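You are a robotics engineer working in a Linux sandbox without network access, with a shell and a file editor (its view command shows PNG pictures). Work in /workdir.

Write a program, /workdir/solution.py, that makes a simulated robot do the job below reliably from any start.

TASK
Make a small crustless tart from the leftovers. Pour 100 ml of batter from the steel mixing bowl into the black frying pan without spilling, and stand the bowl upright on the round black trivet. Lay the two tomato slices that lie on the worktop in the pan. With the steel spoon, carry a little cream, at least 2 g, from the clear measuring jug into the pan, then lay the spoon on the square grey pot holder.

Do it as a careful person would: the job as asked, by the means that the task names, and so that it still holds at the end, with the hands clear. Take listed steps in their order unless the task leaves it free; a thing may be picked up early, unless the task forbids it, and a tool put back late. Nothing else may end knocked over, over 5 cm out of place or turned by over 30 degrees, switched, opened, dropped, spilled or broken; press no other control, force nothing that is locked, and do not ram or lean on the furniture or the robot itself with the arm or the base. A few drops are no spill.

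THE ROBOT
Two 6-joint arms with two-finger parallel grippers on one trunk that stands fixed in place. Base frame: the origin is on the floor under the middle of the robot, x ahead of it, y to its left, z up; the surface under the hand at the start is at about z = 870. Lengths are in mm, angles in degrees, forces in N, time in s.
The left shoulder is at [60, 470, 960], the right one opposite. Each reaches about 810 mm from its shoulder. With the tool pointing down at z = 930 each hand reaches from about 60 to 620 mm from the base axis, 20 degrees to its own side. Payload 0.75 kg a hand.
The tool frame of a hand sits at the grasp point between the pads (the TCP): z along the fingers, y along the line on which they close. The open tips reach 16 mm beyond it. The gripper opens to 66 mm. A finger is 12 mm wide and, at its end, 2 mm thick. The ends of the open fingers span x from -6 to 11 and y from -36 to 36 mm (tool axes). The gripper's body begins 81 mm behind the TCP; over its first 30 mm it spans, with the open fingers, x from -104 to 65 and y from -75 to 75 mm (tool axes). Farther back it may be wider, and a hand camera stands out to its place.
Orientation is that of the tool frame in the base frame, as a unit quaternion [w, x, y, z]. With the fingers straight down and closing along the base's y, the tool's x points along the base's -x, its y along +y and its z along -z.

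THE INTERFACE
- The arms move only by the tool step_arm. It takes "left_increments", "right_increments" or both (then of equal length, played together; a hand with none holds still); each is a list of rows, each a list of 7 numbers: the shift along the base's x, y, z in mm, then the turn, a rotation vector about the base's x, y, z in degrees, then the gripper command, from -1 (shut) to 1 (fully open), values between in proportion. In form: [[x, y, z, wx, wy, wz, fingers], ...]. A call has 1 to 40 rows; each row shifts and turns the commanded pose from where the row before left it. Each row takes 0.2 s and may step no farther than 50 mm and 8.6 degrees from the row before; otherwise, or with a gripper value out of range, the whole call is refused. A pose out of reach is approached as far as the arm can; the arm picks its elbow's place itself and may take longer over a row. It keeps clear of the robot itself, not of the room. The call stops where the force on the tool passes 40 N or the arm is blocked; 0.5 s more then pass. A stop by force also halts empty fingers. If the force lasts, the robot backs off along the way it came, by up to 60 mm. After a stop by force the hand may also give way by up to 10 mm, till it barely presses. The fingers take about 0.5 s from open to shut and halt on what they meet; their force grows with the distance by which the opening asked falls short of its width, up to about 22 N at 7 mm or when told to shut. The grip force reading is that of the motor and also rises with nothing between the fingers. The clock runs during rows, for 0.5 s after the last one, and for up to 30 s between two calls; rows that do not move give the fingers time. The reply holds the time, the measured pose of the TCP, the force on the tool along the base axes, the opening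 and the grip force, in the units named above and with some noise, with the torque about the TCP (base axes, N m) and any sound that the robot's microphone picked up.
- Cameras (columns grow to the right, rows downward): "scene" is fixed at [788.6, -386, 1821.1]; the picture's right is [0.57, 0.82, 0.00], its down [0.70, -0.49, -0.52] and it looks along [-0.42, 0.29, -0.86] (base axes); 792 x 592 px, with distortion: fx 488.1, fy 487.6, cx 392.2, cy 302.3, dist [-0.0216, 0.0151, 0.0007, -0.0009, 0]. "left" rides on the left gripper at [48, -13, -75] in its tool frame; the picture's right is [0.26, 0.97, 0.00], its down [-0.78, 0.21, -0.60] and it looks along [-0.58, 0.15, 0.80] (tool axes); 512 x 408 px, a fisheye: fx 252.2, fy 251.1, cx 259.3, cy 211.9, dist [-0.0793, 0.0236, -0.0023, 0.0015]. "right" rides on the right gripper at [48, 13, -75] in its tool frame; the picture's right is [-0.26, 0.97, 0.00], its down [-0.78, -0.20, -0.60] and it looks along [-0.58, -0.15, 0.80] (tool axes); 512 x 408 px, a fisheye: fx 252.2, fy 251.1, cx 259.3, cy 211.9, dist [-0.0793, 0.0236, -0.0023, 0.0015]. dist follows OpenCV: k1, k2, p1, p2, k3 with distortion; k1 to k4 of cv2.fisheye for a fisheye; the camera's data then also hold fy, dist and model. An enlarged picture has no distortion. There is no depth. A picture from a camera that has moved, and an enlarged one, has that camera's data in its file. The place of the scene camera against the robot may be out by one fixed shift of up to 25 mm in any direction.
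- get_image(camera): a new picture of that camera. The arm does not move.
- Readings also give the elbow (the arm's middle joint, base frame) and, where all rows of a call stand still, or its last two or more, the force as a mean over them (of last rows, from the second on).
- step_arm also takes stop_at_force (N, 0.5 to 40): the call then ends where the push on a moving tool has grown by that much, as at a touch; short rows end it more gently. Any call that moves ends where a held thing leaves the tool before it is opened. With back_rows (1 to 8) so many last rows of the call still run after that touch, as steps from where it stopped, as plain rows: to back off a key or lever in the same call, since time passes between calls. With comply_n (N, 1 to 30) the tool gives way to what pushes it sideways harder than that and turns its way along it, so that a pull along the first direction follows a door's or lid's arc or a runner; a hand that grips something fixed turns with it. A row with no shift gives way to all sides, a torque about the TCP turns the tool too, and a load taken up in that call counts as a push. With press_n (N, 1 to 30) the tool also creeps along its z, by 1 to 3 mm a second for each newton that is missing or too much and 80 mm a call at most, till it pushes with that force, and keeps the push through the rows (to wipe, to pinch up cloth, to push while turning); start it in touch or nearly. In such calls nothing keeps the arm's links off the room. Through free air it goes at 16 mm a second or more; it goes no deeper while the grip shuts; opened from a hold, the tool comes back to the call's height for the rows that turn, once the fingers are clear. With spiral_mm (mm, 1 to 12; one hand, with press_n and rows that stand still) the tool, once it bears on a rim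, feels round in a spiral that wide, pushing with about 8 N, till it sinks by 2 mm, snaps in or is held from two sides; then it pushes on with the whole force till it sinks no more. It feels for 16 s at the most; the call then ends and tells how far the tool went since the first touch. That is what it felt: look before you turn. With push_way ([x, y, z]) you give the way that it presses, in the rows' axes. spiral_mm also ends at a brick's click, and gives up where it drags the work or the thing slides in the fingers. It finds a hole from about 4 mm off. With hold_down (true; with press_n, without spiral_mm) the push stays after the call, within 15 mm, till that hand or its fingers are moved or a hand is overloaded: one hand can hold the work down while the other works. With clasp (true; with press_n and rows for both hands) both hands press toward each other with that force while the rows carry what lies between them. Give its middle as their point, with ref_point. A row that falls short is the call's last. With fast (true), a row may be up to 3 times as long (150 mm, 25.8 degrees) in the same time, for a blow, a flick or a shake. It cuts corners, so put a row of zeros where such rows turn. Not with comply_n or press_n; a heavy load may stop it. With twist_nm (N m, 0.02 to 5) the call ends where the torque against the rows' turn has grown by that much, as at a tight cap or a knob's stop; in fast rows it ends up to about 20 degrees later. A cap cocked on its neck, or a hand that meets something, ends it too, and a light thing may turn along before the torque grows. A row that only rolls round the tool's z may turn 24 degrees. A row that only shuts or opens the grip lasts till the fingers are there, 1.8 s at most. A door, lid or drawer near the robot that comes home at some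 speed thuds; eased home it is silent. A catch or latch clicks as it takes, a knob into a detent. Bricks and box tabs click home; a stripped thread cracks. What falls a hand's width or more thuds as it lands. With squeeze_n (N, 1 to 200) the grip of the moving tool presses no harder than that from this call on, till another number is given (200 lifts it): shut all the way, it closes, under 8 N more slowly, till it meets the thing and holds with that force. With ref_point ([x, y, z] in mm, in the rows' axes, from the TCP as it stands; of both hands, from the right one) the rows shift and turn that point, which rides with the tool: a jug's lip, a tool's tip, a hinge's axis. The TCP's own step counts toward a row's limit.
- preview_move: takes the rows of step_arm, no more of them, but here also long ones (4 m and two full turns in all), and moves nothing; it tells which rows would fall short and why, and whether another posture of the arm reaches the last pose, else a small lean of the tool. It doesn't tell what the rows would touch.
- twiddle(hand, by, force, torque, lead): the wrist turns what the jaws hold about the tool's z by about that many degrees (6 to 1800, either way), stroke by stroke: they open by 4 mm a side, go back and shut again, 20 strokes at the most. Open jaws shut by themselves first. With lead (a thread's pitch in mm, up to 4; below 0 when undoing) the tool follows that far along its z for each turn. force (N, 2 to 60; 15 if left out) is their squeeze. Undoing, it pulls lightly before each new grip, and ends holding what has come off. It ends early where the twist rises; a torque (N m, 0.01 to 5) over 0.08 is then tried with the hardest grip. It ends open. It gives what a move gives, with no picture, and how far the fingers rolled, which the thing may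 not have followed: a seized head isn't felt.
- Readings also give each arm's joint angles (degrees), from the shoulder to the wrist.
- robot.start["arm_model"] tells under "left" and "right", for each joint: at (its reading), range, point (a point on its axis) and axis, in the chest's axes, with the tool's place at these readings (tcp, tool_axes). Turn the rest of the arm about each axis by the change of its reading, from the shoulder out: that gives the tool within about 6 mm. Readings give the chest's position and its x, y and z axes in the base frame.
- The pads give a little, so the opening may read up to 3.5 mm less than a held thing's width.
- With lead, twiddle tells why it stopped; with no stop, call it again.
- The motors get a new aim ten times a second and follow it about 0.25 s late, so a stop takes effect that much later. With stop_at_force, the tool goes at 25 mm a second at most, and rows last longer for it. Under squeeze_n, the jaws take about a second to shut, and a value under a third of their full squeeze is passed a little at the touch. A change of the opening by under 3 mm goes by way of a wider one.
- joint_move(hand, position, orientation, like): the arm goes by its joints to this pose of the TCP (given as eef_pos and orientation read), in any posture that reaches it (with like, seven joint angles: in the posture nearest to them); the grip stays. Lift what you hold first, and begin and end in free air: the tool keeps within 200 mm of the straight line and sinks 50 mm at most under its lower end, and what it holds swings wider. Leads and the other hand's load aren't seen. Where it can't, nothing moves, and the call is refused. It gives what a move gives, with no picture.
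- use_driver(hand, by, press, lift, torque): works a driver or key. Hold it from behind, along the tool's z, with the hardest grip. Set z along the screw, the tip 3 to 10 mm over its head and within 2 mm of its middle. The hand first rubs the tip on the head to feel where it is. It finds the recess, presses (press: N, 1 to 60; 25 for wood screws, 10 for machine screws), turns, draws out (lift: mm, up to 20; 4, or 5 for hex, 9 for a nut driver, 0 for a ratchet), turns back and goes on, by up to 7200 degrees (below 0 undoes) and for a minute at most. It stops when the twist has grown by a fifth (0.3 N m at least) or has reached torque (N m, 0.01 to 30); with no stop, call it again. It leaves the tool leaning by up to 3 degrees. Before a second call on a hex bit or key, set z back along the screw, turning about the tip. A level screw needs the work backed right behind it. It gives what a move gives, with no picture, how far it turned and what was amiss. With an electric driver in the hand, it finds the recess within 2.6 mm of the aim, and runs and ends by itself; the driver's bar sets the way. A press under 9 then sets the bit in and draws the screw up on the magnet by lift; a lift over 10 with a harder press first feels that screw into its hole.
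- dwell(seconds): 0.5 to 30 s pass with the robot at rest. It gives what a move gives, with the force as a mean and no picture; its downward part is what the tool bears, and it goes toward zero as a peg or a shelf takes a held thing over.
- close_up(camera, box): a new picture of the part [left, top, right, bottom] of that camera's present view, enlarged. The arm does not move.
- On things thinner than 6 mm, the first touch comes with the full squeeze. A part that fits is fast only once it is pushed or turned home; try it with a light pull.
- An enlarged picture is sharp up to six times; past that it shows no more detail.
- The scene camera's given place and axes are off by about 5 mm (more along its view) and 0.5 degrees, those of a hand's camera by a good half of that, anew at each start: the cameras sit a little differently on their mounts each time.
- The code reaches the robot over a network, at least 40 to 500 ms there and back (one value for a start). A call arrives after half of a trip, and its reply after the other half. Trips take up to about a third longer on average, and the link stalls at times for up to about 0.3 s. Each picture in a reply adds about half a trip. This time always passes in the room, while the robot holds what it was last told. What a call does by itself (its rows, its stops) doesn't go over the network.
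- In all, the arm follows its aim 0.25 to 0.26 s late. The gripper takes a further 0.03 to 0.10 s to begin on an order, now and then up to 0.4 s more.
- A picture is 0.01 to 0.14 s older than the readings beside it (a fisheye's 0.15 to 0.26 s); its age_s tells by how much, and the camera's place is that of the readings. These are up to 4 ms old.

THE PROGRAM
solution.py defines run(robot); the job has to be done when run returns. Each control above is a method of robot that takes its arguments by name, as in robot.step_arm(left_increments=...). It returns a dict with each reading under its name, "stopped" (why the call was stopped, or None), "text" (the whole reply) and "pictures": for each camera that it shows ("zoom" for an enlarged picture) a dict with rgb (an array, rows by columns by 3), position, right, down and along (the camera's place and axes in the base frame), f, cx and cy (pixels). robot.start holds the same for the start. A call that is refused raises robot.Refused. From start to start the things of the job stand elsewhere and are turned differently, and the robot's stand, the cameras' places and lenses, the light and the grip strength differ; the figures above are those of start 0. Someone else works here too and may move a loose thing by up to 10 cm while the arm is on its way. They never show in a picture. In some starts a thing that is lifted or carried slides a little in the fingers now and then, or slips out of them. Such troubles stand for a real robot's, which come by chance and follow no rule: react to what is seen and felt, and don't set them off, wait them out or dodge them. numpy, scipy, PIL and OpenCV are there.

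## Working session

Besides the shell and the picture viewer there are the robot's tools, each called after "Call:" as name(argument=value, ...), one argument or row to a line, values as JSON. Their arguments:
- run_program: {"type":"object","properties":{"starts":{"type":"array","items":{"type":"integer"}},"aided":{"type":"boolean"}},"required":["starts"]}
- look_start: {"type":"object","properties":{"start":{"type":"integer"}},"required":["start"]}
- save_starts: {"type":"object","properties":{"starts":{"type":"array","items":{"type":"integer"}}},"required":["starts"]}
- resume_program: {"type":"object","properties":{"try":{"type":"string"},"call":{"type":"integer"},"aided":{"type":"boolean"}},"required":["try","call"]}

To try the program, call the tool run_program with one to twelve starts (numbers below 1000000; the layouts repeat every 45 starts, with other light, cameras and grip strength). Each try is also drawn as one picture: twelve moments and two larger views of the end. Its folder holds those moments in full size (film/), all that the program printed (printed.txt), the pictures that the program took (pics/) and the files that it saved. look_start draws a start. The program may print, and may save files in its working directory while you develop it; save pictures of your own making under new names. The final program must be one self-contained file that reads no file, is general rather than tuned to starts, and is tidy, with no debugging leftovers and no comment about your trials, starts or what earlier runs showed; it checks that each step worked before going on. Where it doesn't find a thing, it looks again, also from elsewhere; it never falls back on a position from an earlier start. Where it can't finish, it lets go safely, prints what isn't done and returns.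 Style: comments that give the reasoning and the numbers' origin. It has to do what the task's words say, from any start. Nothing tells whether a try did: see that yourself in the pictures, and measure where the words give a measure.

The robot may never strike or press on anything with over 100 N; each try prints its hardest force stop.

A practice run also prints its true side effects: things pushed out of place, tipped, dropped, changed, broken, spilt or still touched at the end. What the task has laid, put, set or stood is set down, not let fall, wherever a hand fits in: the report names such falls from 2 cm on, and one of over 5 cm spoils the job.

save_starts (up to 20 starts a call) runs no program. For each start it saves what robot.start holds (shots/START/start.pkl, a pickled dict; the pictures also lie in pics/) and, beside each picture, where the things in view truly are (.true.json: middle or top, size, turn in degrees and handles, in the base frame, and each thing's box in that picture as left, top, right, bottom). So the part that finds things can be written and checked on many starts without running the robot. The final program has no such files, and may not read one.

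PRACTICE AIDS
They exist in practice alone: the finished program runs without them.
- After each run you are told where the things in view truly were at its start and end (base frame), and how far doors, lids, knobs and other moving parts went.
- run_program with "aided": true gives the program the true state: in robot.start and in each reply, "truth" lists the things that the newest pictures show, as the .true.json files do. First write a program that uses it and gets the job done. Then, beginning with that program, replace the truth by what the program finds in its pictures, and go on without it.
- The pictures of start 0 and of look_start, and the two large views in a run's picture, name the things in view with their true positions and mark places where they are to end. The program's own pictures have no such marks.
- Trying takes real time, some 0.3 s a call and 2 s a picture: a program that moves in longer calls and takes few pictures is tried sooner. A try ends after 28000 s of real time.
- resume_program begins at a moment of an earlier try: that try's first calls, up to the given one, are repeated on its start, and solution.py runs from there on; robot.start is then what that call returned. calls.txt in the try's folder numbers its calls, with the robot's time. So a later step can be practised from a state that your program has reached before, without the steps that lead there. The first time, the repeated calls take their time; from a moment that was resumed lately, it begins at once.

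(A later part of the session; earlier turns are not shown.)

```bash
cd /workdir && ls && ls -la runs | tail -20 && wc -l part/*.py dv/rec.py
```

```text
ba1.py
ba2.py
build.py
d2.py
dev.py
dry.py
dv
exp
fastik.py
ik2.py
last.py
log.txt
mk.py
mont.py
old
part
pics
pool1.py
pose_true.py
replay.py
runs
shots
side.py
solution.py
src
start0
t1.py
t10.py
t11.py
t12.py
t13.py
t14.py
t15.py
t16.py
t2.py
t3.py
t4.py
t5.py
t6.py
t7.py
t8.py
t9.py
tab.py
v
drwxr-xr-x  4 agent agent 4096 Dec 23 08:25 041_start30
drwxr-xr-x  4 agent agent 4096 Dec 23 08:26 041_start36
drwxr-xr-x  4 agent agent 4096 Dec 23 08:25 041_start40
drwxr-xr-x  4 agent agent 4096 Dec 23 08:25 041_start8
drwxr-xr-x  4 agent agent 4096 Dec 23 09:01 042_start0
drwxr-xr-x  4 agent agent 4096 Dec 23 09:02 042_start3
drwxr-xr-x  4 agent agent 4096 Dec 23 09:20 042_start30
drwxr-xr-x  4 agent agent 4096 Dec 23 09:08 042_start36
drwxr-xr-x  4 agent agent 4096 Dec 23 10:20 043_start101
drwxr-xr-x  4 agent agent 4096 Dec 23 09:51 043_start104
drwxr-xr-x  4 agent agent 4096 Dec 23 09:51 043_start107
drwxr-xr-x  4 agent agent 4096 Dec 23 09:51 043_start110
drwxr-xr-x  4 agent agent 4096 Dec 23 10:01 043_start113
drwxr-xr-x  4 agent agent 4096 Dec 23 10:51 043_start118
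drwxr-xr-x  4 agent agent 4096 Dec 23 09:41 043_start122
drwxr-xr-x  4 agent agent 4096 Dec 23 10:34 043_start125
drwxr-xr-x  4 agent agent 4096 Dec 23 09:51 043_start129
drwxr-xr-x  4 agent agent 4096 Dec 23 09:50 043_start133
drwxr-xr-x  4 agent agent 4096 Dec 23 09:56 043_start136
drwxr-xr-x  4 agent agent 4096 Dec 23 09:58 043_start139
  170 part/a_geom.py
  222 part/b_arm.py
  116 part/c_view.py
  310 part/d_things.py
  153 part/e_calib.py
  442 part/f_job.py
   69 dv/rec.py
 1482 total
```

```bash
cd /workdir && cat part/f_job.py
```

```text
# ---------------------------------------------------------------------------
# The job
# ---------------------------------------------------------------------------

BATTER = 100  # ml
# The ml that stay in the bowl at a tilt: a rough guide, which the gauge corrects.
STAYING, TILTS = [22, 33, 53, 75, 113, 152, 260], [69, 63, 60, 58, 55, 52, 45]

# A hold is the hand's pose in the thing's own axes. The bowl's wall leans by 17 degrees.
BOWL_HOLD = Pose((107.5, 0, 105), axes(spin(17 * Y) @ -Z, -X)).back(-30)
# The right hand holds the spoon flat, by the end of its handle, which slopes by 7.5 degrees.
SCOOP_HOLD = Pose((-114, 0, 4), axes(spin(-7.5 * Y) @ X, -Z))
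# To point level both to the left hand and to the jug, the right wrist has to bend upward.
MEETING_WRIST, SCOOP_WRIST = (75, -55, -155), (-75, -60, -20)
# The spoon changes hands here: in reach of both, and above the jug.
MEETING = Pose((280, 110, HIGH + 10), spin(35 * Z) @ spin(15 * Y)) @ Pose(-Spoon.ARCH)

# The cream is within the spoon's reach from 41 degrees of tilt, and runs over at 55.
JUG_TILT = 47
# Stations of the spoon's tip: mm ahead of the middle of the jug's foot, mm above the worktop,
# and the spoon's pitch. At that tilt the lip is 164 ahead and 93 high, the cream 84 high.
WAITING, BELOW_MOUTH, MOUTH = (230, 190, 12), (205, 90, 12), (195, 120, 12)
WAY_IN, DIPPED = [(90, 112, 15), (35, 85, 19)], (30, 52, 25)
WAY_OUT = [(45, 110, 12), (80, 120, 12), MOUTH]
EMPTYING = [(220, 80, 20), (225, 42, 35), (230, 38, 48)]


class Job(Kitchen):
    batter = None  # ml in the bowl at first
    spoonfuls = 0
    jug_home = None

    def first_fit(self, options, poses_of, opening, but=None):
        """The first option whose (arm, pose) pairs are in reach and clear; else the clearest."""
        hand = np.vstack([np.linspace(b[:, None], b[None], 5).reshape(-1, 3) for b in hand_blocks(opening)])
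        best, widest = None, -np.inf
        for option in options:
            pairs = poses_of(option)
            gap = min(self.clearance(pose @ hand, but) for _, pose in pairs)
            if gap > widest and all(arm.reaches(pose) for arm, pose in pairs):
                best, widest = option, gap
                if gap > 12:
                    break
        if best is None:
            raise Trouble("it is out of reach")
        return best

    def approach(self, thing, choose, opening):
        """Brings a hand to just short of the chosen hold, following the thing if it is moved."""
        for _ in range(4):
            arm, hold = choose()
            arm.grip(opening)
            arm.travel((thing.pose @ hold).back(80))
            self.locate(thing, arm)
            if norm(arm.pose.step_to((thing.pose @ hold).back(80))) < 15:
                return arm, hold
            arm.park()
        raise Trouble(f"the {thing.name} does not stay put")

    def tip(self, arm, path, start, goal):
        """Tilts the load along a path of hand poses until it truly leans by the goal."""
        angle = goal - 3
        arm.move(*map(path, np.linspace(start, angle, 9)[1:]), speed=7, rate=2)
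        for _ in range(8):
            short = goal - arm.held.tilt
            if short < 0.25:
                break
            angle += min(short, 2.5)
            arm.move(path(angle), rate=1)

    # -- batter

    def take_bowl(self):
        def choose():
            # The side toward the shoulder, so that the wrist can roll the bowl over to pour.
            holds = [Pose(R=spin(Z * (self.right.bearing(self.bowl.pose.p) + turn))) @ BOWL_HOLD
                     for turn in (180, 160, 200, 140, 220)]
            return self.right, self.first_fit(
                holds, lambda hold: [(self.right, self.bowl.pose @ hold)], 60, self.bowl)

        arm = self.right
        if not arm.load:
            self.locate(self.bowl)
            _, hold = self.approach(self.bowl, choose, 60)
            arm.settle((self.bowl.pose @ hold).back(55), within=3)
            arm.settle(self.bowl.pose @ hold, speed=10)
            arm.take(self.bowl, BOWL_HOLD, (5, 16))
        if arm.held.p[2] < TABLE + 70:
            arm.shift(40 * Z, speed=5)
            arm.settle(arm.drawn_in(arm.pose + (TABLE + 90 - arm.held.p[2]) * Z), within=8, speed=8)

    def pouring(self, tilt):
        """The right hand's pose with the bowl so far tilted, and its lip over the pan."""
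        toward = self.right.bearing(self.pan.pose.p) + 100
        height = TABLE + 80 + 115 * max(0, 1 - (tilt / 70) ** 1.5)  # the belly clears the pan's rim
        ahead = np.interp(tilt, [0, 36], [80, -10])  # upright, its foot drips into the pan
        lip = at_height(self.pan.pose.p + ahead * way(toward), height)
        upright = Pose(lip - 107 * way(toward) - 105 * Z, spin(Z * (toward + 90)))
        return self.right.drawn_in(upright.turned(tilt * way(toward + 90), lip) @ self.right.hold, 32)

    def gauge(self):
        """The ml in the held bowl; notes also how the bowl sits in the fingers."""
        arm = self.right
        for aside in (0, 25, 50):  # elsewhere the lamps are mirrored differently
            arm.settle(self.pouring(0) + -aside * way(arm.bearing(self.pan.pose.p)), within=10, speed=12, rate=3)
            self.robot.dwell(seconds=3)  # the batter runs back and comes to rest
            volume, pose = self.bowl.gauge(self.look(arm, whole=True))
            if volume is not None:
                arm.hold = pose.inverse() @ arm.pose
                return volume
        raise Trouble("the batter in the bowl can't be gauged")

    def pour_portion(self, tilt):
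        """Pours at that tilt and rights the bowl; returns the tilt that it truly had."""
        arm = self.right
        ready = tilt - 20  # nothing flows yet
        arm.move(*map(self.pouring, np.linspace(0, ready, 6)[1:]), speed=10, rate=3)
        try:
            self.locate(self.pan, self.left)
            arm.settle(self.pouring(ready), within=6, speed=10)
            if apart(arm.held @ [0, -107, 105], self.pan.pose.p) > 85:
                raise Trouble("the bowl's lip can't be brought over the pan")
            self.tip(arm, self.pouring, ready, tilt)
            self.readings.update(self.robot.dwell(seconds=10))  # till the thick batter stops
            return arm.held.tilt
        finally:
            arm.move(*map(self.pouring, np.linspace(arm.held.tilt, 0, 9)[1:]), speed=10, rate=3)

    def pour_batter(self):
        self.take_bowl()
        # The bowl hides the pan from the other cameras, so the left hand watches it.
        self.locate(self.pan)
        self.left.swing(self.left.polar(-self.left.bearing(self.pan.pose.p), 330, 1150, 25))
        volume, error = self.gauge(), 0
        self.batter = self.batter or volume
        for _ in range(8):
            missing = BATTER - (self.batter - volume)
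            if missing < 3.5:
                print(f"Poured {self.batter - volume:.0f} ml of batter.")
                return
            # A degree is 11 ml, and none can be taken back: hold back on a large portion.
            tilt = self.pour_portion(np.interp(volume - min(missing, 10 + 0.62 * missing), STAYING, TILTS) + error)
            volume = self.gauge()
            error = tilt - np.interp(volume, STAYING, TILTS)
        raise Trouble(f"only {self.batter - volume:.0f} ml came out")

    def bowl_at(self, place):
        """The right hand's pose with the bowl upright there."""
        return Pose(place, spin(Z * (self.right.bearing(place) + 180))) @ self.right.hold

    def stand_bowl(self):
        arm, trivet = self.right, self.trivet
        self.take_bowl()
        arm.move(self.pouring(0), speed=12, rate=3)
        self.locate(trivet, arm, self.left)
        self.left.park()
        for _ in range(3):
            place = at_height(trivet.pose.p, trivet.TOP)
            arm.settle(arm.drawn_in(self.bowl_at(place + 70 * Z)), within=5, speed=12, rate=3)
            # The bowl now hides most of the trivet, unless that has been moved.
            if not self.spot(trivet, [self.look(), self.look(arm)]) or apart(trivet.pose.p, place) < 12:
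                break
        goal = arm.drawn_in(self.bowl_at(place), 15)
        if apart(goal.p, self.bowl_at(place).p) > 35:  # the trivet is so much wider than the foot
            raise Trouble("the trivet is out of reach")
        arm.touch_down(goal)
        if arm.held.p[2] < (TABLE + trivet.TOP) / 2:
            raise Trouble("the bowl has sunk past the trivet's height")
        arm.release(50)
        arm.shift(-110 * arm.pose.z)
        if not self.bowl.find([self.look(), self.look(arm)], apart(GRID, place) < 45, trivet.TOP):
            raise Trouble("the bowl is not seen upright on the trivet")
        arm.park()

    # -- tomato

    def find_in_pan(self, piece, views):
        allowed = apart(GRID, self.pan.pose.p) < 115
        for other in self.slices:
            if other is not piece and other.pose:
                allowed &= apart(GRID, other.pose.p) > 25
        return piece.find(views, allowed, self.pan.FLOOR)

    def take_slice(self, piece):
        def choose():
            # The fingertips, 16 mm beyond the TCP, go down on the worktop on both sides.
            options = [(arm, Pose(2 * Z, leaning(arm.bearing(piece.pose.p) + turn, lean)).back(16))
                       for arm in self.arms for turn in (0, 30, -30, 60, -60) for lean in (15, 22, 30)]
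            return self.first_fit(options, lambda o: [(o[0], piece.pose @ o[1].back(d)) for d in (0, 80)], 66, piece)

        self.locate(piece)
        arm, hold = self.approach(piece, choose, 66)
        arm.touch_down(piece.pose @ hold)
        arm.take(piece, hold, (28, 58), squeeze=7)  # it is soft
        return arm

    def slice_place(self, arm):
        """The hand's pose for laying a slice: off the side where the cream will drip."""
        spots = [self.pan.pose.p + 66 * way(heading) for heading in (262, 205, 235, 180, 290, 150)]
        spots = [s for s in spots if all(apart(s, t.pose.p) > 48 for t in self.standing() if t in self.slices)]
        poses = [Pose(at_height(spot, self.pan.FLOOR + 10), leaning(arm.bearing(spot) + turn, 30)).back(16)
                 for turn in (0, -25, 25) for spot in spots]
        return self.first_fit(poses, lambda pose: [(arm, pose)], 60, self.pan)

    def lay_slice(self, piece):
        arm = next((arm for arm in self.arms if arm.load), None)
        if not arm:
            self.locate(self.pan)
            if self.find_in_pan(piece, [self.look()]):
                return
            arm = self.take_slice(piece)
        level = TABLE + self.pan.height + 42  # the slice hangs up to 22 mm under the TCP
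        arm.settle(arm.drawn_in(Pose(at_height(arm.pose.p, level), arm.pose.R)), within=6, speed=10)
        for _ in range(3):
            before, goal = self.pan.pose.p, self.slice_place(arm)
            arm.settle(arm.drawn_in(Pose(at_height(goal.p, level), goal.R), 8), within=5, speed=15)
            self.locate(self.pan, arm)
            if apart(before, self.pan.pose.p) < 10:
                break
        arm.settle(goal, within=3, speed=8)
        arm.release(60)
        arm.shift(-110 * arm.pose.z, speed=15)
        views = [self.look(arm)]
        arm.park()
        if not self.find_in_pan(piece, views + [self.look()]):
            raise Trouble("the slice is not seen in the pan")

    # -- cream

    def take_spoon(self):
        def choose():
            # Leaning back keeps the hand's body off the jug.
            holds = [Pose(Spoon.ARCH, leaning(0, lean)) for lean in (40, 50, 25, 10)]
            return arm, self.first_fit(holds, lambda h: [(arm, self.spoon.pose @ h)], 36, self.spoon)

        arm = self.left
        self.locate(self.spoon)
        _, hold = self.approach(self.spoon, choose, 36)
        arm.settle((self.spoon.pose @ hold).back(45), within=3, speed=10)
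        arm.touch_down(self.spoon.pose @ hold)
        arm.take(self.spoon, hold, (2.5, 14))
        # The spoon's bowl may lie under the jug's handle: draw it out before lifting it.
        arm.shift(-2 * Z)
        for distance in (30, 30, 50):
            arm.shift(-distance * self.spoon.pose.x, speed=7)
        arm.rise(speed=12)

    def pass_spoon(self, giver, taker, hold, wrist):
        giver.settle(MEETING @ giver.hold, within=5)
        taker.grip(43)
        taker.swing(taker.drawn_in((MEETING @ hold).back(90)), wrist)
        taker.settle((giver.held @ hold).back(55), speed=10)
        self.check_spoon(giver)
        taker.settle(giver.held @ hold, speed=8)
        taker.take(self.spoon, hold, (1, 14))
        giver.release(43)
        giver.shift(-90 * giver.pose.z)

    def check_spoon(self, arm):
        views = [self.look(camera, whole=True) for camera in (None, *self.arms)]

    def scooping(self, foot, station):
        """The right hand's pose with the spoon at a station; the foot's x points to the pan."""
        ahead, height, pitch = station
        tip = foot @ Pose((ahead, 0, height), spin(180 * Z) @ spin(pitch * Y))
        return tip @ Pose(-Spoon.TIP) @ self.right.hold

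    @staticmethod
    def tipped(foot, angle):
        return foot.turned(angle * foot.y, foot @ [52, 0, 0])  # about the edge of its foot

    def plan_cream(self):
        """Where to stand the jug, and the left hand's hold: in that foot's axes and in the jug's."""
        jug, options = self.jug.pose, []
        for heading in range(232, 292, 5):
            for aside in (10, 0, -10):
                # From 266 mm off the pan's middle, the lip gets 30 mm over the pan.
                foot = Pose(self.pan.pose.p - 266 * way(heading + aside), spin(Z * heading))
                for side in (-1, 1):
                    # The handle must neither hit the worktop nor be where the fingers go.
                    handle = side * np.clip(side * wrap(jug.heading - heading), 56, 130)
                    turn = abs(wrap(heading + handle - jug.heading))
                    for lean in (30, 36, 42, 20, 5):
                        cost = apart(foot.p, jug.p) + turn / 2 + abs(lean - 30) + 15 * side
                        options.append((cost, foot, handle, lean))
        hand = np.vstack(hand_blocks(0))
        for _, foot, handle, lean in sorted(options, key=lambda option: option[0]):
            # The pinch is on the wall opposite the lip, 18 mm down; the wall leans by 1 in 20.
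            pinch = Pose((-58, 0, 127), spin(lean * X) @ axes(0.05 * X - Z, -X))
            hold = Pose(R=spin(-handle * Z)) @ pinch
            scoops = [self.scooping(foot, s) for s in (WAITING, BELOW_MOUTH, *WAY_OUT, DIPPED, *EMPTYING)]
            if (min(self.clearance(pose @ hand) for pose in scoops) > 25
                    and self.clearance(foot @ circle(53), self.jug) > 10
                    and self.left.reaches(self.tipped(foot, JUG_TILT + 4) @ pinch, self.tipped(foot, 25) @ pinch,
                                          foot @ pinch + 25 * Z, (jug @ hold).back(80))
                    and self.right.reaches(*scoops, wrist=SCOOP_WRIST)):
                return foot, pinch, hold
        raise Trouble("there is no room to tip the jug by the pan")

    def carry_jug(self, goal):
        """Lifts the upright jug a little and sets it down with the hand at the goal."""
        arm = self.left
        start = Pose(at_height(arm.held.p, TABLE), spin(Z * arm.held.heading))
        step = start.step_to(goal @ arm.hold.inverse())
        arm.settle(start @ arm.hold + 18 * Z, within=6, speed=5)
        arm.move(*[start.stepped(f * step) @ arm.hold + 18 * Z for f in np.linspace(0, 1, 8)[1:]], speed=8, rate=4)
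        arm.touch_down(goal)

    def return_jug(self):
        arm = self.left
        self.carry_jug(self.jug_home)
        arm.release(45)
        arm.shift(-100 * arm.pose.z, speed=10)
        arm.park()

    def scoop(self, foot):
        arm = self.right
        arm.move(self.scooping(foot, BELOW_MOUTH))
        arm.settle(self.scooping(foot, MOUTH), within=4)
        self.check_cream()
        rising = arm.trim  # a full spoon drips, so there is no time to trim on the way out
        try:
            arm.move(*[self.scooping(foot, station) for station in WAY_IN], speed=15, rate=3)
            arm.settle(self.scooping(foot, DIPPED), within=7, speed=12, rate=3)
        finally:
            arm.trim = rising
            arm.move(*[self.scooping(foot, station) for station in WAY_OUT], rate=6)
        full = self.check_cream()
        arm.trim = STILL
        arm.move(*[self.scooping(foot, station) for station in EMPTYING], speed=15)
        self.robot.dwell(seconds=3)
        return full

    def check_cream(self):
        self.robot.get_image(camera="right")
        return True

    def carry_cream(self):
        left, right = self.left, self.right
        if not right.load:
            if not left.load:
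                self.take_spoon()
            self.pass_spoon(left, right, SCOOP_HOLD, MEETING_WRIST)
        self.locate(self.pan, left)
        right.move(self.scooping(self.plan_cream()[0], WAITING))
        left.park()
        self.locate(self.jug)
        plans = []

        def choose():
            plans.append(self.plan_cream())
            return left, plans[-1][2]

        self.approach(self.jug, choose, 50)
        foot, pinch, hold = plans[-1]
        self.jug_home = self.jug.pose @ hold
        left.settle(self.jug_home.back(45), within=3, speed=10)
        left.settle(self.jug_home, speed=8)
        left.take(self.jug, hold, (1.5, 8))
        self.carry_jug(foot @ pinch)
        try:
            self.tip(left, lambda angle: self.tipped(foot, angle) @ pinch, 0, JUG_TILT)
            self.check_spoon(right)
            for _ in range(4):
                slid = left.pose @ pinch.inverse() @ [52, 0, 0] - foot @ [52, 0, 0]
                self.spoonfuls += self.scoop(foot + slid * [1, 1, 0])
                if self.spoonfuls >= 2:  # of about 3 g each
                    break
        finally:
            right.move(self.scooping(foot, WAITING))
            angles = np.linspace(left.held.tilt, 0, 9)[1:]
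            left.move(*[self.tipped(foot, angle) @ pinch for angle in angles], speed=7, rate=2)
            self.return_jug()
        if self.spoonfuls < 2:
            raise Trouble("the spoon came out of the jug empty")

    def lay_spoon(self):
        arm, holder = self.left, self.holder
        if self.right.load:
            self.pass_spoon(self.right, arm, Pose(Spoon.ARCH, leaning(0, 40)), (0, 80, 0))
        elif not arm.load:
            self.take_spoon()
        self.locate(holder)
        for _ in range(3):
            # The spoon is longer than the holder is wide: along a diagonal, both ends are borne.
            before = holder.pose.p
            headings = sorted(holder.pose.heading + np.arange(45, 360, 90), key=lambda h: abs(wrap(h - 30)))
            poses = [Pose(at_height(before + 68 * way(h), holder.TOP), spin(Z * h)) @ Pose(-Spoon.BOTTOM) @ arm.hold
                     for h in headings]
            goal = self.first_fit(poses, lambda pose: [(arm, pose)], 30, holder)
            arm.travel(goal + 70 * Z, speed=25)
            self.locate(holder, arm)
            if apart(before, holder.pose.p) < 10:
                break
        arm.touch_down(goal + (holder.pose.p - before))
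        self.spoon.pose = arm.held
        arm.release(30)
        arm.shift(110 * Z, speed=15)
        views = [self.look(arm)]
        arm.park()
        views.append(self.look())

    # -- the whole

    def recover(self):
        """After trouble: notes what has left the hands, and gets the empty ones clear."""
        for arm in self.arms:
            if arm.load and arm.width < 1:
                arm.load.pose, arm.load = Pose(at_height(arm.held.p, TABLE)), None
            if not arm.load:
                arm.release(max(arm.width, 40))
                if arm.pose.p[2] < HIGH:
                    arm.shift(-70 * arm.pose.z)
                arm.park()

    def attempt(self, step):
        for _ in range(3):
            try:
                step()
                return True
            except (Trouble, self.robot.Refused) as trouble:
                print(f"Trouble: {trouble}.")
                self.recover()
        return False

    def do(self):
        steps = [("looking over the worktop", self.survey),
                 ("pouring the batter", self.pour_batter),
                 ("standing the bowl on the trivet", self.stand_bowl),
                 ("laying the first slice in the pan", lambda: self.lay_slice(self.slices[0])),
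                 ("laying the second slice in the pan", lambda: self.lay_slice(self.slices[1])),
                 ("carrying cream into the pan", self.carry_cream),
                 ("laying the spoon on the pot holder", self.lay_spoon)]
        while steps and self.attempt(steps[0][1]):
            steps.pop(0)
        print("Not done: " + "; ".join(name for name, _ in steps) if steps else "The tart is made.")


def run(robot):
    Job(robot).do()
```

```bash
cd /workdir && cat part/a_geom.py part/b_arm.py
```

```text
"""Makes a small crustless tart: batter, two tomato slices and a little cream.

The arms first look over the worktop, which finds the things and also tells by how
much the joints' readings and the cameras' places are off. Then:

1. The right hand pinches the bowl's rim and pours in portions. Between them its
   camera gauges what is left in the bowl. It stands the bowl on the trivet.
2. Each slice is pinched across its edge and laid in the pan.
3. The left hand picks the spoon up and passes it to the right. The cream lies too
   deep in the jug for a level spoon, so the left hand tips the jug toward the pan
   while the right one scoops. The jug goes back to its place, and the spoon by way
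   of the left hand to the pot holder.

Sizes and shapes of things are measured ones; all places come from the pictures.
"""

import cv2
import numpy as np
from scipy.spatial.transform import Rotation

# ---------------------------------------------------------------------------
# Geometry (mm and degrees, base frame)
# ---------------------------------------------------------------------------

X, Y, Z = np.eye(3)
DOWN = np.diag([-1.0, 1.0, -1.0])  # fingers straight down, closing along y


def norm(v):
    return np.linalg.norm(v, axis=-1)


def unit(v):
    v = np.asarray(v, float)
    return v / (norm(v)[..., None] + 1e-12)


def spin(vector):
    """Rotation matrix of a rotation vector."""
    return Rotation.from_rotvec(np.radians(vector)).as_matrix()


def spin_of(matrix):
    return np.degrees(Rotation.from_matrix(matrix).as_rotvec())


def way(heading):
    """Level unit vector(s) with that heading; 0 is x and 90 is y."""
    a = np.radians(heading)
    return np.stack([np.cos(a), np.sin(a), np.zeros_like(a)], -1)


def heading_of(v):
    return np.degrees(np.arctan2(v[1], v[0]))


def wrap(angle):
    return (angle + 180) % 360 - 180


def at_height(point, z):
    return np.array([point[0], point[1], z], float)


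def apart(a, b):
    """Distance as seen from above."""
    return norm((a - b)[..., :2])


def leaning(heading, lean, roll=0):
    """Tool axes with the fingers pointing down, and by `lean` toward the heading."""
    return spin(Z * heading) @ spin(-Y * lean) @ spin(Z * roll) @ DOWN


def block(xs, ys, zs):
    """The corners of a box."""
    return np.array([[x, y, z] for x in xs for y in ys for z in zs], float)


def axes(along, closing):
    """Tool axes with the fingers along one direction, closing near another."""
    z = unit(along)
    y = unit(closing - z * (z @ closing))
    return np.column_stack([np.cross(y, z), y, z])


class Pose:
    """A place p with axes R. `@` chains poses or maps points; `+` shifts."""

    def __init__(self, p=(0, 0, 0), R=np.eye(3)):
        self.p, self.R = np.array(p, float), R
        self.x, self.y, self.z = R.T

    def __matmul__(self, other):
        if isinstance(other, Pose):
            return Pose(self @ other.p, self.R @ other.R)
        return np.asarray(other, float) @ self.R.T + self.p

    def __add__(self, shift):
        return Pose(self.p + shift, self.R)

    @property
    def heading(self):
        return heading_of(self.x)

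    @property
    def tilt(self):
        return np.degrees(np.arctan2(norm(self.z[:2]), self.z[2]))

    def inverse(self):
        return Pose(-self.p @ self.R, self.R.T)

    def back(self, distance):
        return self + -distance * self.z

    def turned(self, vector, pivot):
        R = spin(vector)
        return Pose(pivot + R @ (self.p - pivot), R @ self.R)

    def stepped(self, step):
        """This pose after a step as step_arm takes it: shift, then turn."""
        return Pose(self.p + step[:3], spin(step[3:]) @ self.R)

    def step_to(self, other):
        return np.r_[other.p - self.p, spin_of(other.R @ self.R.T)]


class Chain:
    """Kinematics of one arm, from the model that the robot gives of itself."""

    JOINTS = [0, 1, 3, 4, 5, 6]  # the third of the seven readings is no joint

    def __init__(self, start, side):
        model = start["arm_model"][side]
        chest = Pose(start["chest position"], np.array(start["chest axes"]).T)
        self.at = np.array(model["at"])[self.JOINTS]
        self.points = chest @ np.array(model["point"])[self.JOINTS]
        self.axes = unit(np.array(model["axis"])[self.JOINTS] @ chest.R.T)
        tool = Rotation.from_matrix(chest.R @ np.array(model["tool_axes"]).T)
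        self.tool = Pose(chest @ model["tcp"], tool.as_matrix())
        self.shoulder = self.points[1]
        # At a joint's stop the robot silently resets its commanded pose, so
        # keep off the stops. The elbow is stretched out at a reading of 11.
        self.low, self.high = (np.array(model["range"])[self.JOINTS] + [2, -2]).T
        self.low[2] = 18

    def forward(self, q):
        """The tool's pose, and its step for one degree of each joint."""
        R, t, points, directions = np.eye(3), np.zeros(3), [], []
        turns = spin(self.axes * (q - self.at)[:, None])
        for point, axis, turn in zip(self.points, self.axes, turns):
            points.append(R @ point + t)
            directions.append(R @ axis)
            t, R = t + R @ (point - turn @ point), R @ turn
        tool = Pose(t, R) @ self.tool
        shifts = np.radians(np.cross(directions, tool.p - points))
        return tool, np.hstack([shifts, directions]).T

    def solve(self, pose, q):
        """Joint angles near q for the pose, and by how many mm they miss it."""
        scale = np.repeat([1, 3.5], 3)  # a degree is 3.5 mm at the wrist
        for _ in range(30):
            tool, jacobian = self.forward(q)
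            miss, J = scale * tool.step_to(pose), scale[:, None] * jacobian
            change = J.T @ np.linalg.solve(J @ J.T + 0.01 * np.eye(6), miss)
            if norm(miss) < 0.05:
                break
            change *= min(1, 20 / np.abs(change).max())
            q = np.clip(q + change, self.low, self.high)
        return q, norm(miss)


# ---------------------------------------------------------------------------
# Arms
# ---------------------------------------------------------------------------

TABLE = 870.0
HIGH = TABLE + 210  # hands travel at this height; the jug, 145 mm, is the tallest thing
WRIST = 200  # the wrist's middle lies this far behind the TCP
STRETCH = 606  # and at most this far from the shoulder
STILL = np.zeros(6)
# Corners round one finger in tool axes, y counted from its pad.
FINGER = np.array([[-8, -2, 18], [8, -2, 18], [-8, 4, 18], [8, 4, 18], [24, 34, -42],
                   [-20, 34, -42], [34, 40, -50], [30, -2, -60], [-30, -2, -60],
                   [34, 44, -80], [-40, 44, -80], [-45, -8, -80]], float)


class Trouble(Exception):
    """A step of the job did not work."""


def hand_blocks(opening):
    """Convex blocks round a hand, in tool axes: the fingers, their rail, the camera's mount."""
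    finger = FINGER + Y * opening / 2
    return [finger, finger * [1, -1, 1], block((-45, 35), (-75, 75), (-81, -111)),
            block((-104, 65), (-35, 35), (-81, -130))]


class Arm:
    """One arm. Its methods take and give true poses, not the motors' ones."""

    def __init__(self, robot, readings, side):
        self.robot, self.readings, self.side = robot, readings, side
        self.inward = 1 if side == "right" else -1  # sign of a turn to the middle
        self.chain = Chain(readings, side)
        self.shoulder = self.chain.shoulder
        self.offsets = STILL  # true joint angles less the readings
        self.mount = STILL  # the camera's slip on its mount, in tool axes
        self.trim = STILL  # added to the commands against sag and friction
        self.command = self.reading  # rows count from the last command
        self.fingers = 1.0
        self.load, self.hold = None, None  # the thing held, and the hand's pose in its axes

    @property
    def q(self):
        return np.array(self.readings[self.side + "_joint angles"])[Chain.JOINTS]

    @property
    def width(self):
        return self.readings[self.side + "_gripper_width"]

    @property
    def reading(self):
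        w, x, y, z = self.readings[self.side + "_orientation"]
        R = Rotation.from_quat([x, y, z, w]).as_matrix()
        return Pose(self.readings[self.side + "_eef_pos"], R)

    @property
    def pose(self):
        read, true = (self.chain.forward(self.q + o)[0] for o in (0, self.offsets))
        return true @ read.inverse() @ self.reading

    @property
    def held(self):
        """The pose of the thing held."""
        return self.pose @ self.hold.inverse()

    def blocks(self):
        """Convex blocks round the whole arm, whose links are up to 70 mm thick."""
        tool, cube = self.pose, block(*[(-35, 35)] * 3)
        joints = [self.shoulder, self.readings[self.side + "_elbow"],
                  tool.back(WRIST).p, tool.back(130).p]
        links = [np.vstack([cube + a, cube + b]) for a, b in zip(joints, joints[1:])]
        return links + [tool @ corners for corners in hand_blocks(self.width)]

    def bearing(self, point):
        return heading_of(point - self.shoulder)

    def polar(self, heading, reach, z, lean=0, tilt=0, roll=0):
        """A pose given from the shoulder, mirrored for the left arm."""
        s = self.inward
        R = spin(Z * s * heading) @ spin(-Y * lean) @ spin(X * s * tilt) @ spin(Z * s * roll)
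        return Pose(at_height(self.shoulder + reach * way(s * heading), z), R @ DOWN)

    def drawn_in(self, pose, spare=20):
        """The pose, shifted level toward the shoulder till the arm has reach to spare."""
        wrist = pose.back(WRIST).p - self.shoulder
        excess = norm(wrist[:2]) - np.sqrt(max((STRETCH - spare) ** 2 - wrist[2] ** 2, 0))
        return pose + -max(excess, 0) * way(heading_of(wrist))

    def posture(self, pose, wrist=(0, 80, 0)):
        """True joint angles for a pose, elbow up, and by how much they miss."""
        heading = self.inward * self.bearing(pose.back(WRIST).p)
        return self.chain.solve(pose, np.array([heading, 10, 80, *wrist], float))

    def reaches(self, *poses, wrist=(0, 80, 0)):
        return all(norm(self.drawn_in(pose, 12).p - pose.p) + self.posture(pose, wrist)[1] < 1
                   for pose in poses)

    def send(self, steps, **options):
        """Runs the steps as rows."""
        rows = [[*map(float, step), self.fingers] for step in steps]
        for first in range(0, len(rows), 40):
            options[self.side + "_increments"] = rows[first:first + 40]
            self.note(self.robot.step_arm(**options))

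    def note(self, reply):
        self.readings.update(reply)
        if reply["stopped"]:
            self.command, self.trim = self.reading, STILL
            raise Trouble(f"the {self.side} arm was stopped: {reply['stopped']}")

    def follow(self, postures, speed, rate):
        """Goes through true joint angles at so many mm and degrees a row."""
        steps = []
        for q in postures:
            target = self.drawn_in(self.chain.forward(q - self.offsets)[0].stepped(self.trim), 3)
            step = self.command.step_to(target)
            count = int(max(norm(step[:3]) / speed, norm(step[3:]) / rate)) + 1
            steps += [step / count] * count
            self.command = target
        self.send(steps)

    def move(self, *poses, speed=20, rate=5):
        """Goes through the poses in straight lines."""
        q, postures = self.q + self.offsets, []
        for pose in poses:
            q, miss = self.chain.solve(pose, q)
            if miss > 8:
                raise Trouble(f"the {self.side} arm can't reach {pose.p.round()}")
            postures.append(q)
        self.follow(postures, speed, rate)

    def swing(self, pose, wrist=(0, 80, 0), speed=40, rate=8):
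        """Goes joint by joint, which can't leave the arm's reach on the way."""
        def glide(goal):
            q = self.q + self.offsets
            self.follow(np.linspace(q, goal, int(np.abs(goal - q).max() / 15) + 2)[1:], speed, rate)

        goal, miss = self.posture(pose, wrist)
        if miss > 8:
            raise Trouble(f"the {self.side} arm can't reach {pose.p.round()}")
        self.trim = STILL
        if self.q[4] * goal[4] < 0:
            # Rows can't bend the wrist the other way; do that high up, where it is nearly straight.
            before, after = (np.array([60, -25, 110, 0, 20 * np.sign(q[4]), -90]) for q in (self.q, goal))
            glide(before)
            target = self.chain.forward(after - self.offsets)[0]
            x, y, z, w = Rotation.from_matrix(target.R).as_quat().tolist()
            self.note(self.robot.joint_move(
                hand=self.side, position=target.p.tolist(), orientation=[w, x, y, z],
                like=np.insert(after - self.offsets, 2, 0).tolist()))
            self.command = target
        glide(goal)

    def settle(self, pose, within=2, speed=20, rate=5):
        """Goes to the pose, and trims away what the soft joints leave undone."""
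        self.move(pose, speed=speed, rate=rate)
        most = np.repeat([40, 7], 3)  # a little more than the sag under the full bowl
        for _ in range(5):
            error = self.pose.step_to(pose)
            if norm(error[:3]) < within and norm(error[3:]) < 1 + within / 4:
                break
            self.trim = np.clip(self.trim + error, -most, most)
            self.move(pose, speed=10)

    def shift(self, vector, speed=12):
        """Shifts the command, and so keeps whatever push the hand has now."""
        self.trim = self.reading.step_to(self.command)
        self.move(self.drawn_in(self.pose + vector, 3), speed=speed)

    def relax(self):
        """Stops pushing, so that the hand won't jump when it opens or shuts."""
        self.trim = STILL
        self.move(self.pose + -Z, speed=10)

    def touch_down(self, pose):
        """Sinks till the hand or its load rests on something, at about this pose."""
        self.settle(pose + 13 * Z, within=2.5, speed=6)
        for _ in range(14):
            before = self.pose.p
            self.shift(np.clip((pose.p - before) * [0.5, 0.5, 0], -3, 3) - 4 * Z)
            now, push = self.pose.p[2], self.reading.p[2] - self.command.p[2]
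            # Friction also holds the hand up, but not against a command 22 mm (30 N) lower.
            if push > 22 or (before[2] - now < 1 and now < pose.p[2] + 7):
                return self.relax()
        raise Trouble(f"nothing bears the {self.side} hand up at {pose.p.round()}")

    def rise(self, z=HIGH, speed=20):
        if self.pose.p[2] < z - 15:
            self.trim = STILL
            self.move(self.drawn_in(Pose(at_height(self.pose.p, z), self.pose.R)), speed=speed)

    def travel(self, pose, speed=40):
        """Goes to a pose near the worktop, over whatever stands on the way."""
        if norm(self.pose.step_to(pose) * np.repeat([1, 2], 3)) > 25:
            self.rise()
            above = Pose(at_height(pose.p, max(HIGH, pose.p[2] + 30)), pose.R)
            self.swing(self.drawn_in(above), speed=speed, rate=speed / 5)
        self.settle(pose, within=3, speed=15)

    def park(self):
        """Goes where the arm hides none of the worktop."""
        self.rise()
        self.swing(self.polar(90, 250, 1120, 10))

    def grip(self, opening, **options):
        self.fingers = float(np.clip(opening / 33 - 1, -1, 1))  # 66 mm is fully open
        self.send([STILL], **options)

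    def take(self, thing, hold, widths, squeeze=200):
        """Shuts on a thing, which has to be between these two widths."""
        self.grip(widths[1] + 4)  # nearly shut first, so as not to knock it
        self.grip(0, squeeze_n=squeeze)
        if not widths[0] < self.width < widths[1]:
            raise Trouble(f"the {self.side} hand shut to {self.width} mm, not on the {thing.name}")
        self.load, self.hold = thing, hold

    def release(self, opening):
        self.load = None
        self.grip(min(self.width + 8, opening))  # gently at first
        self.grip(opening)
```

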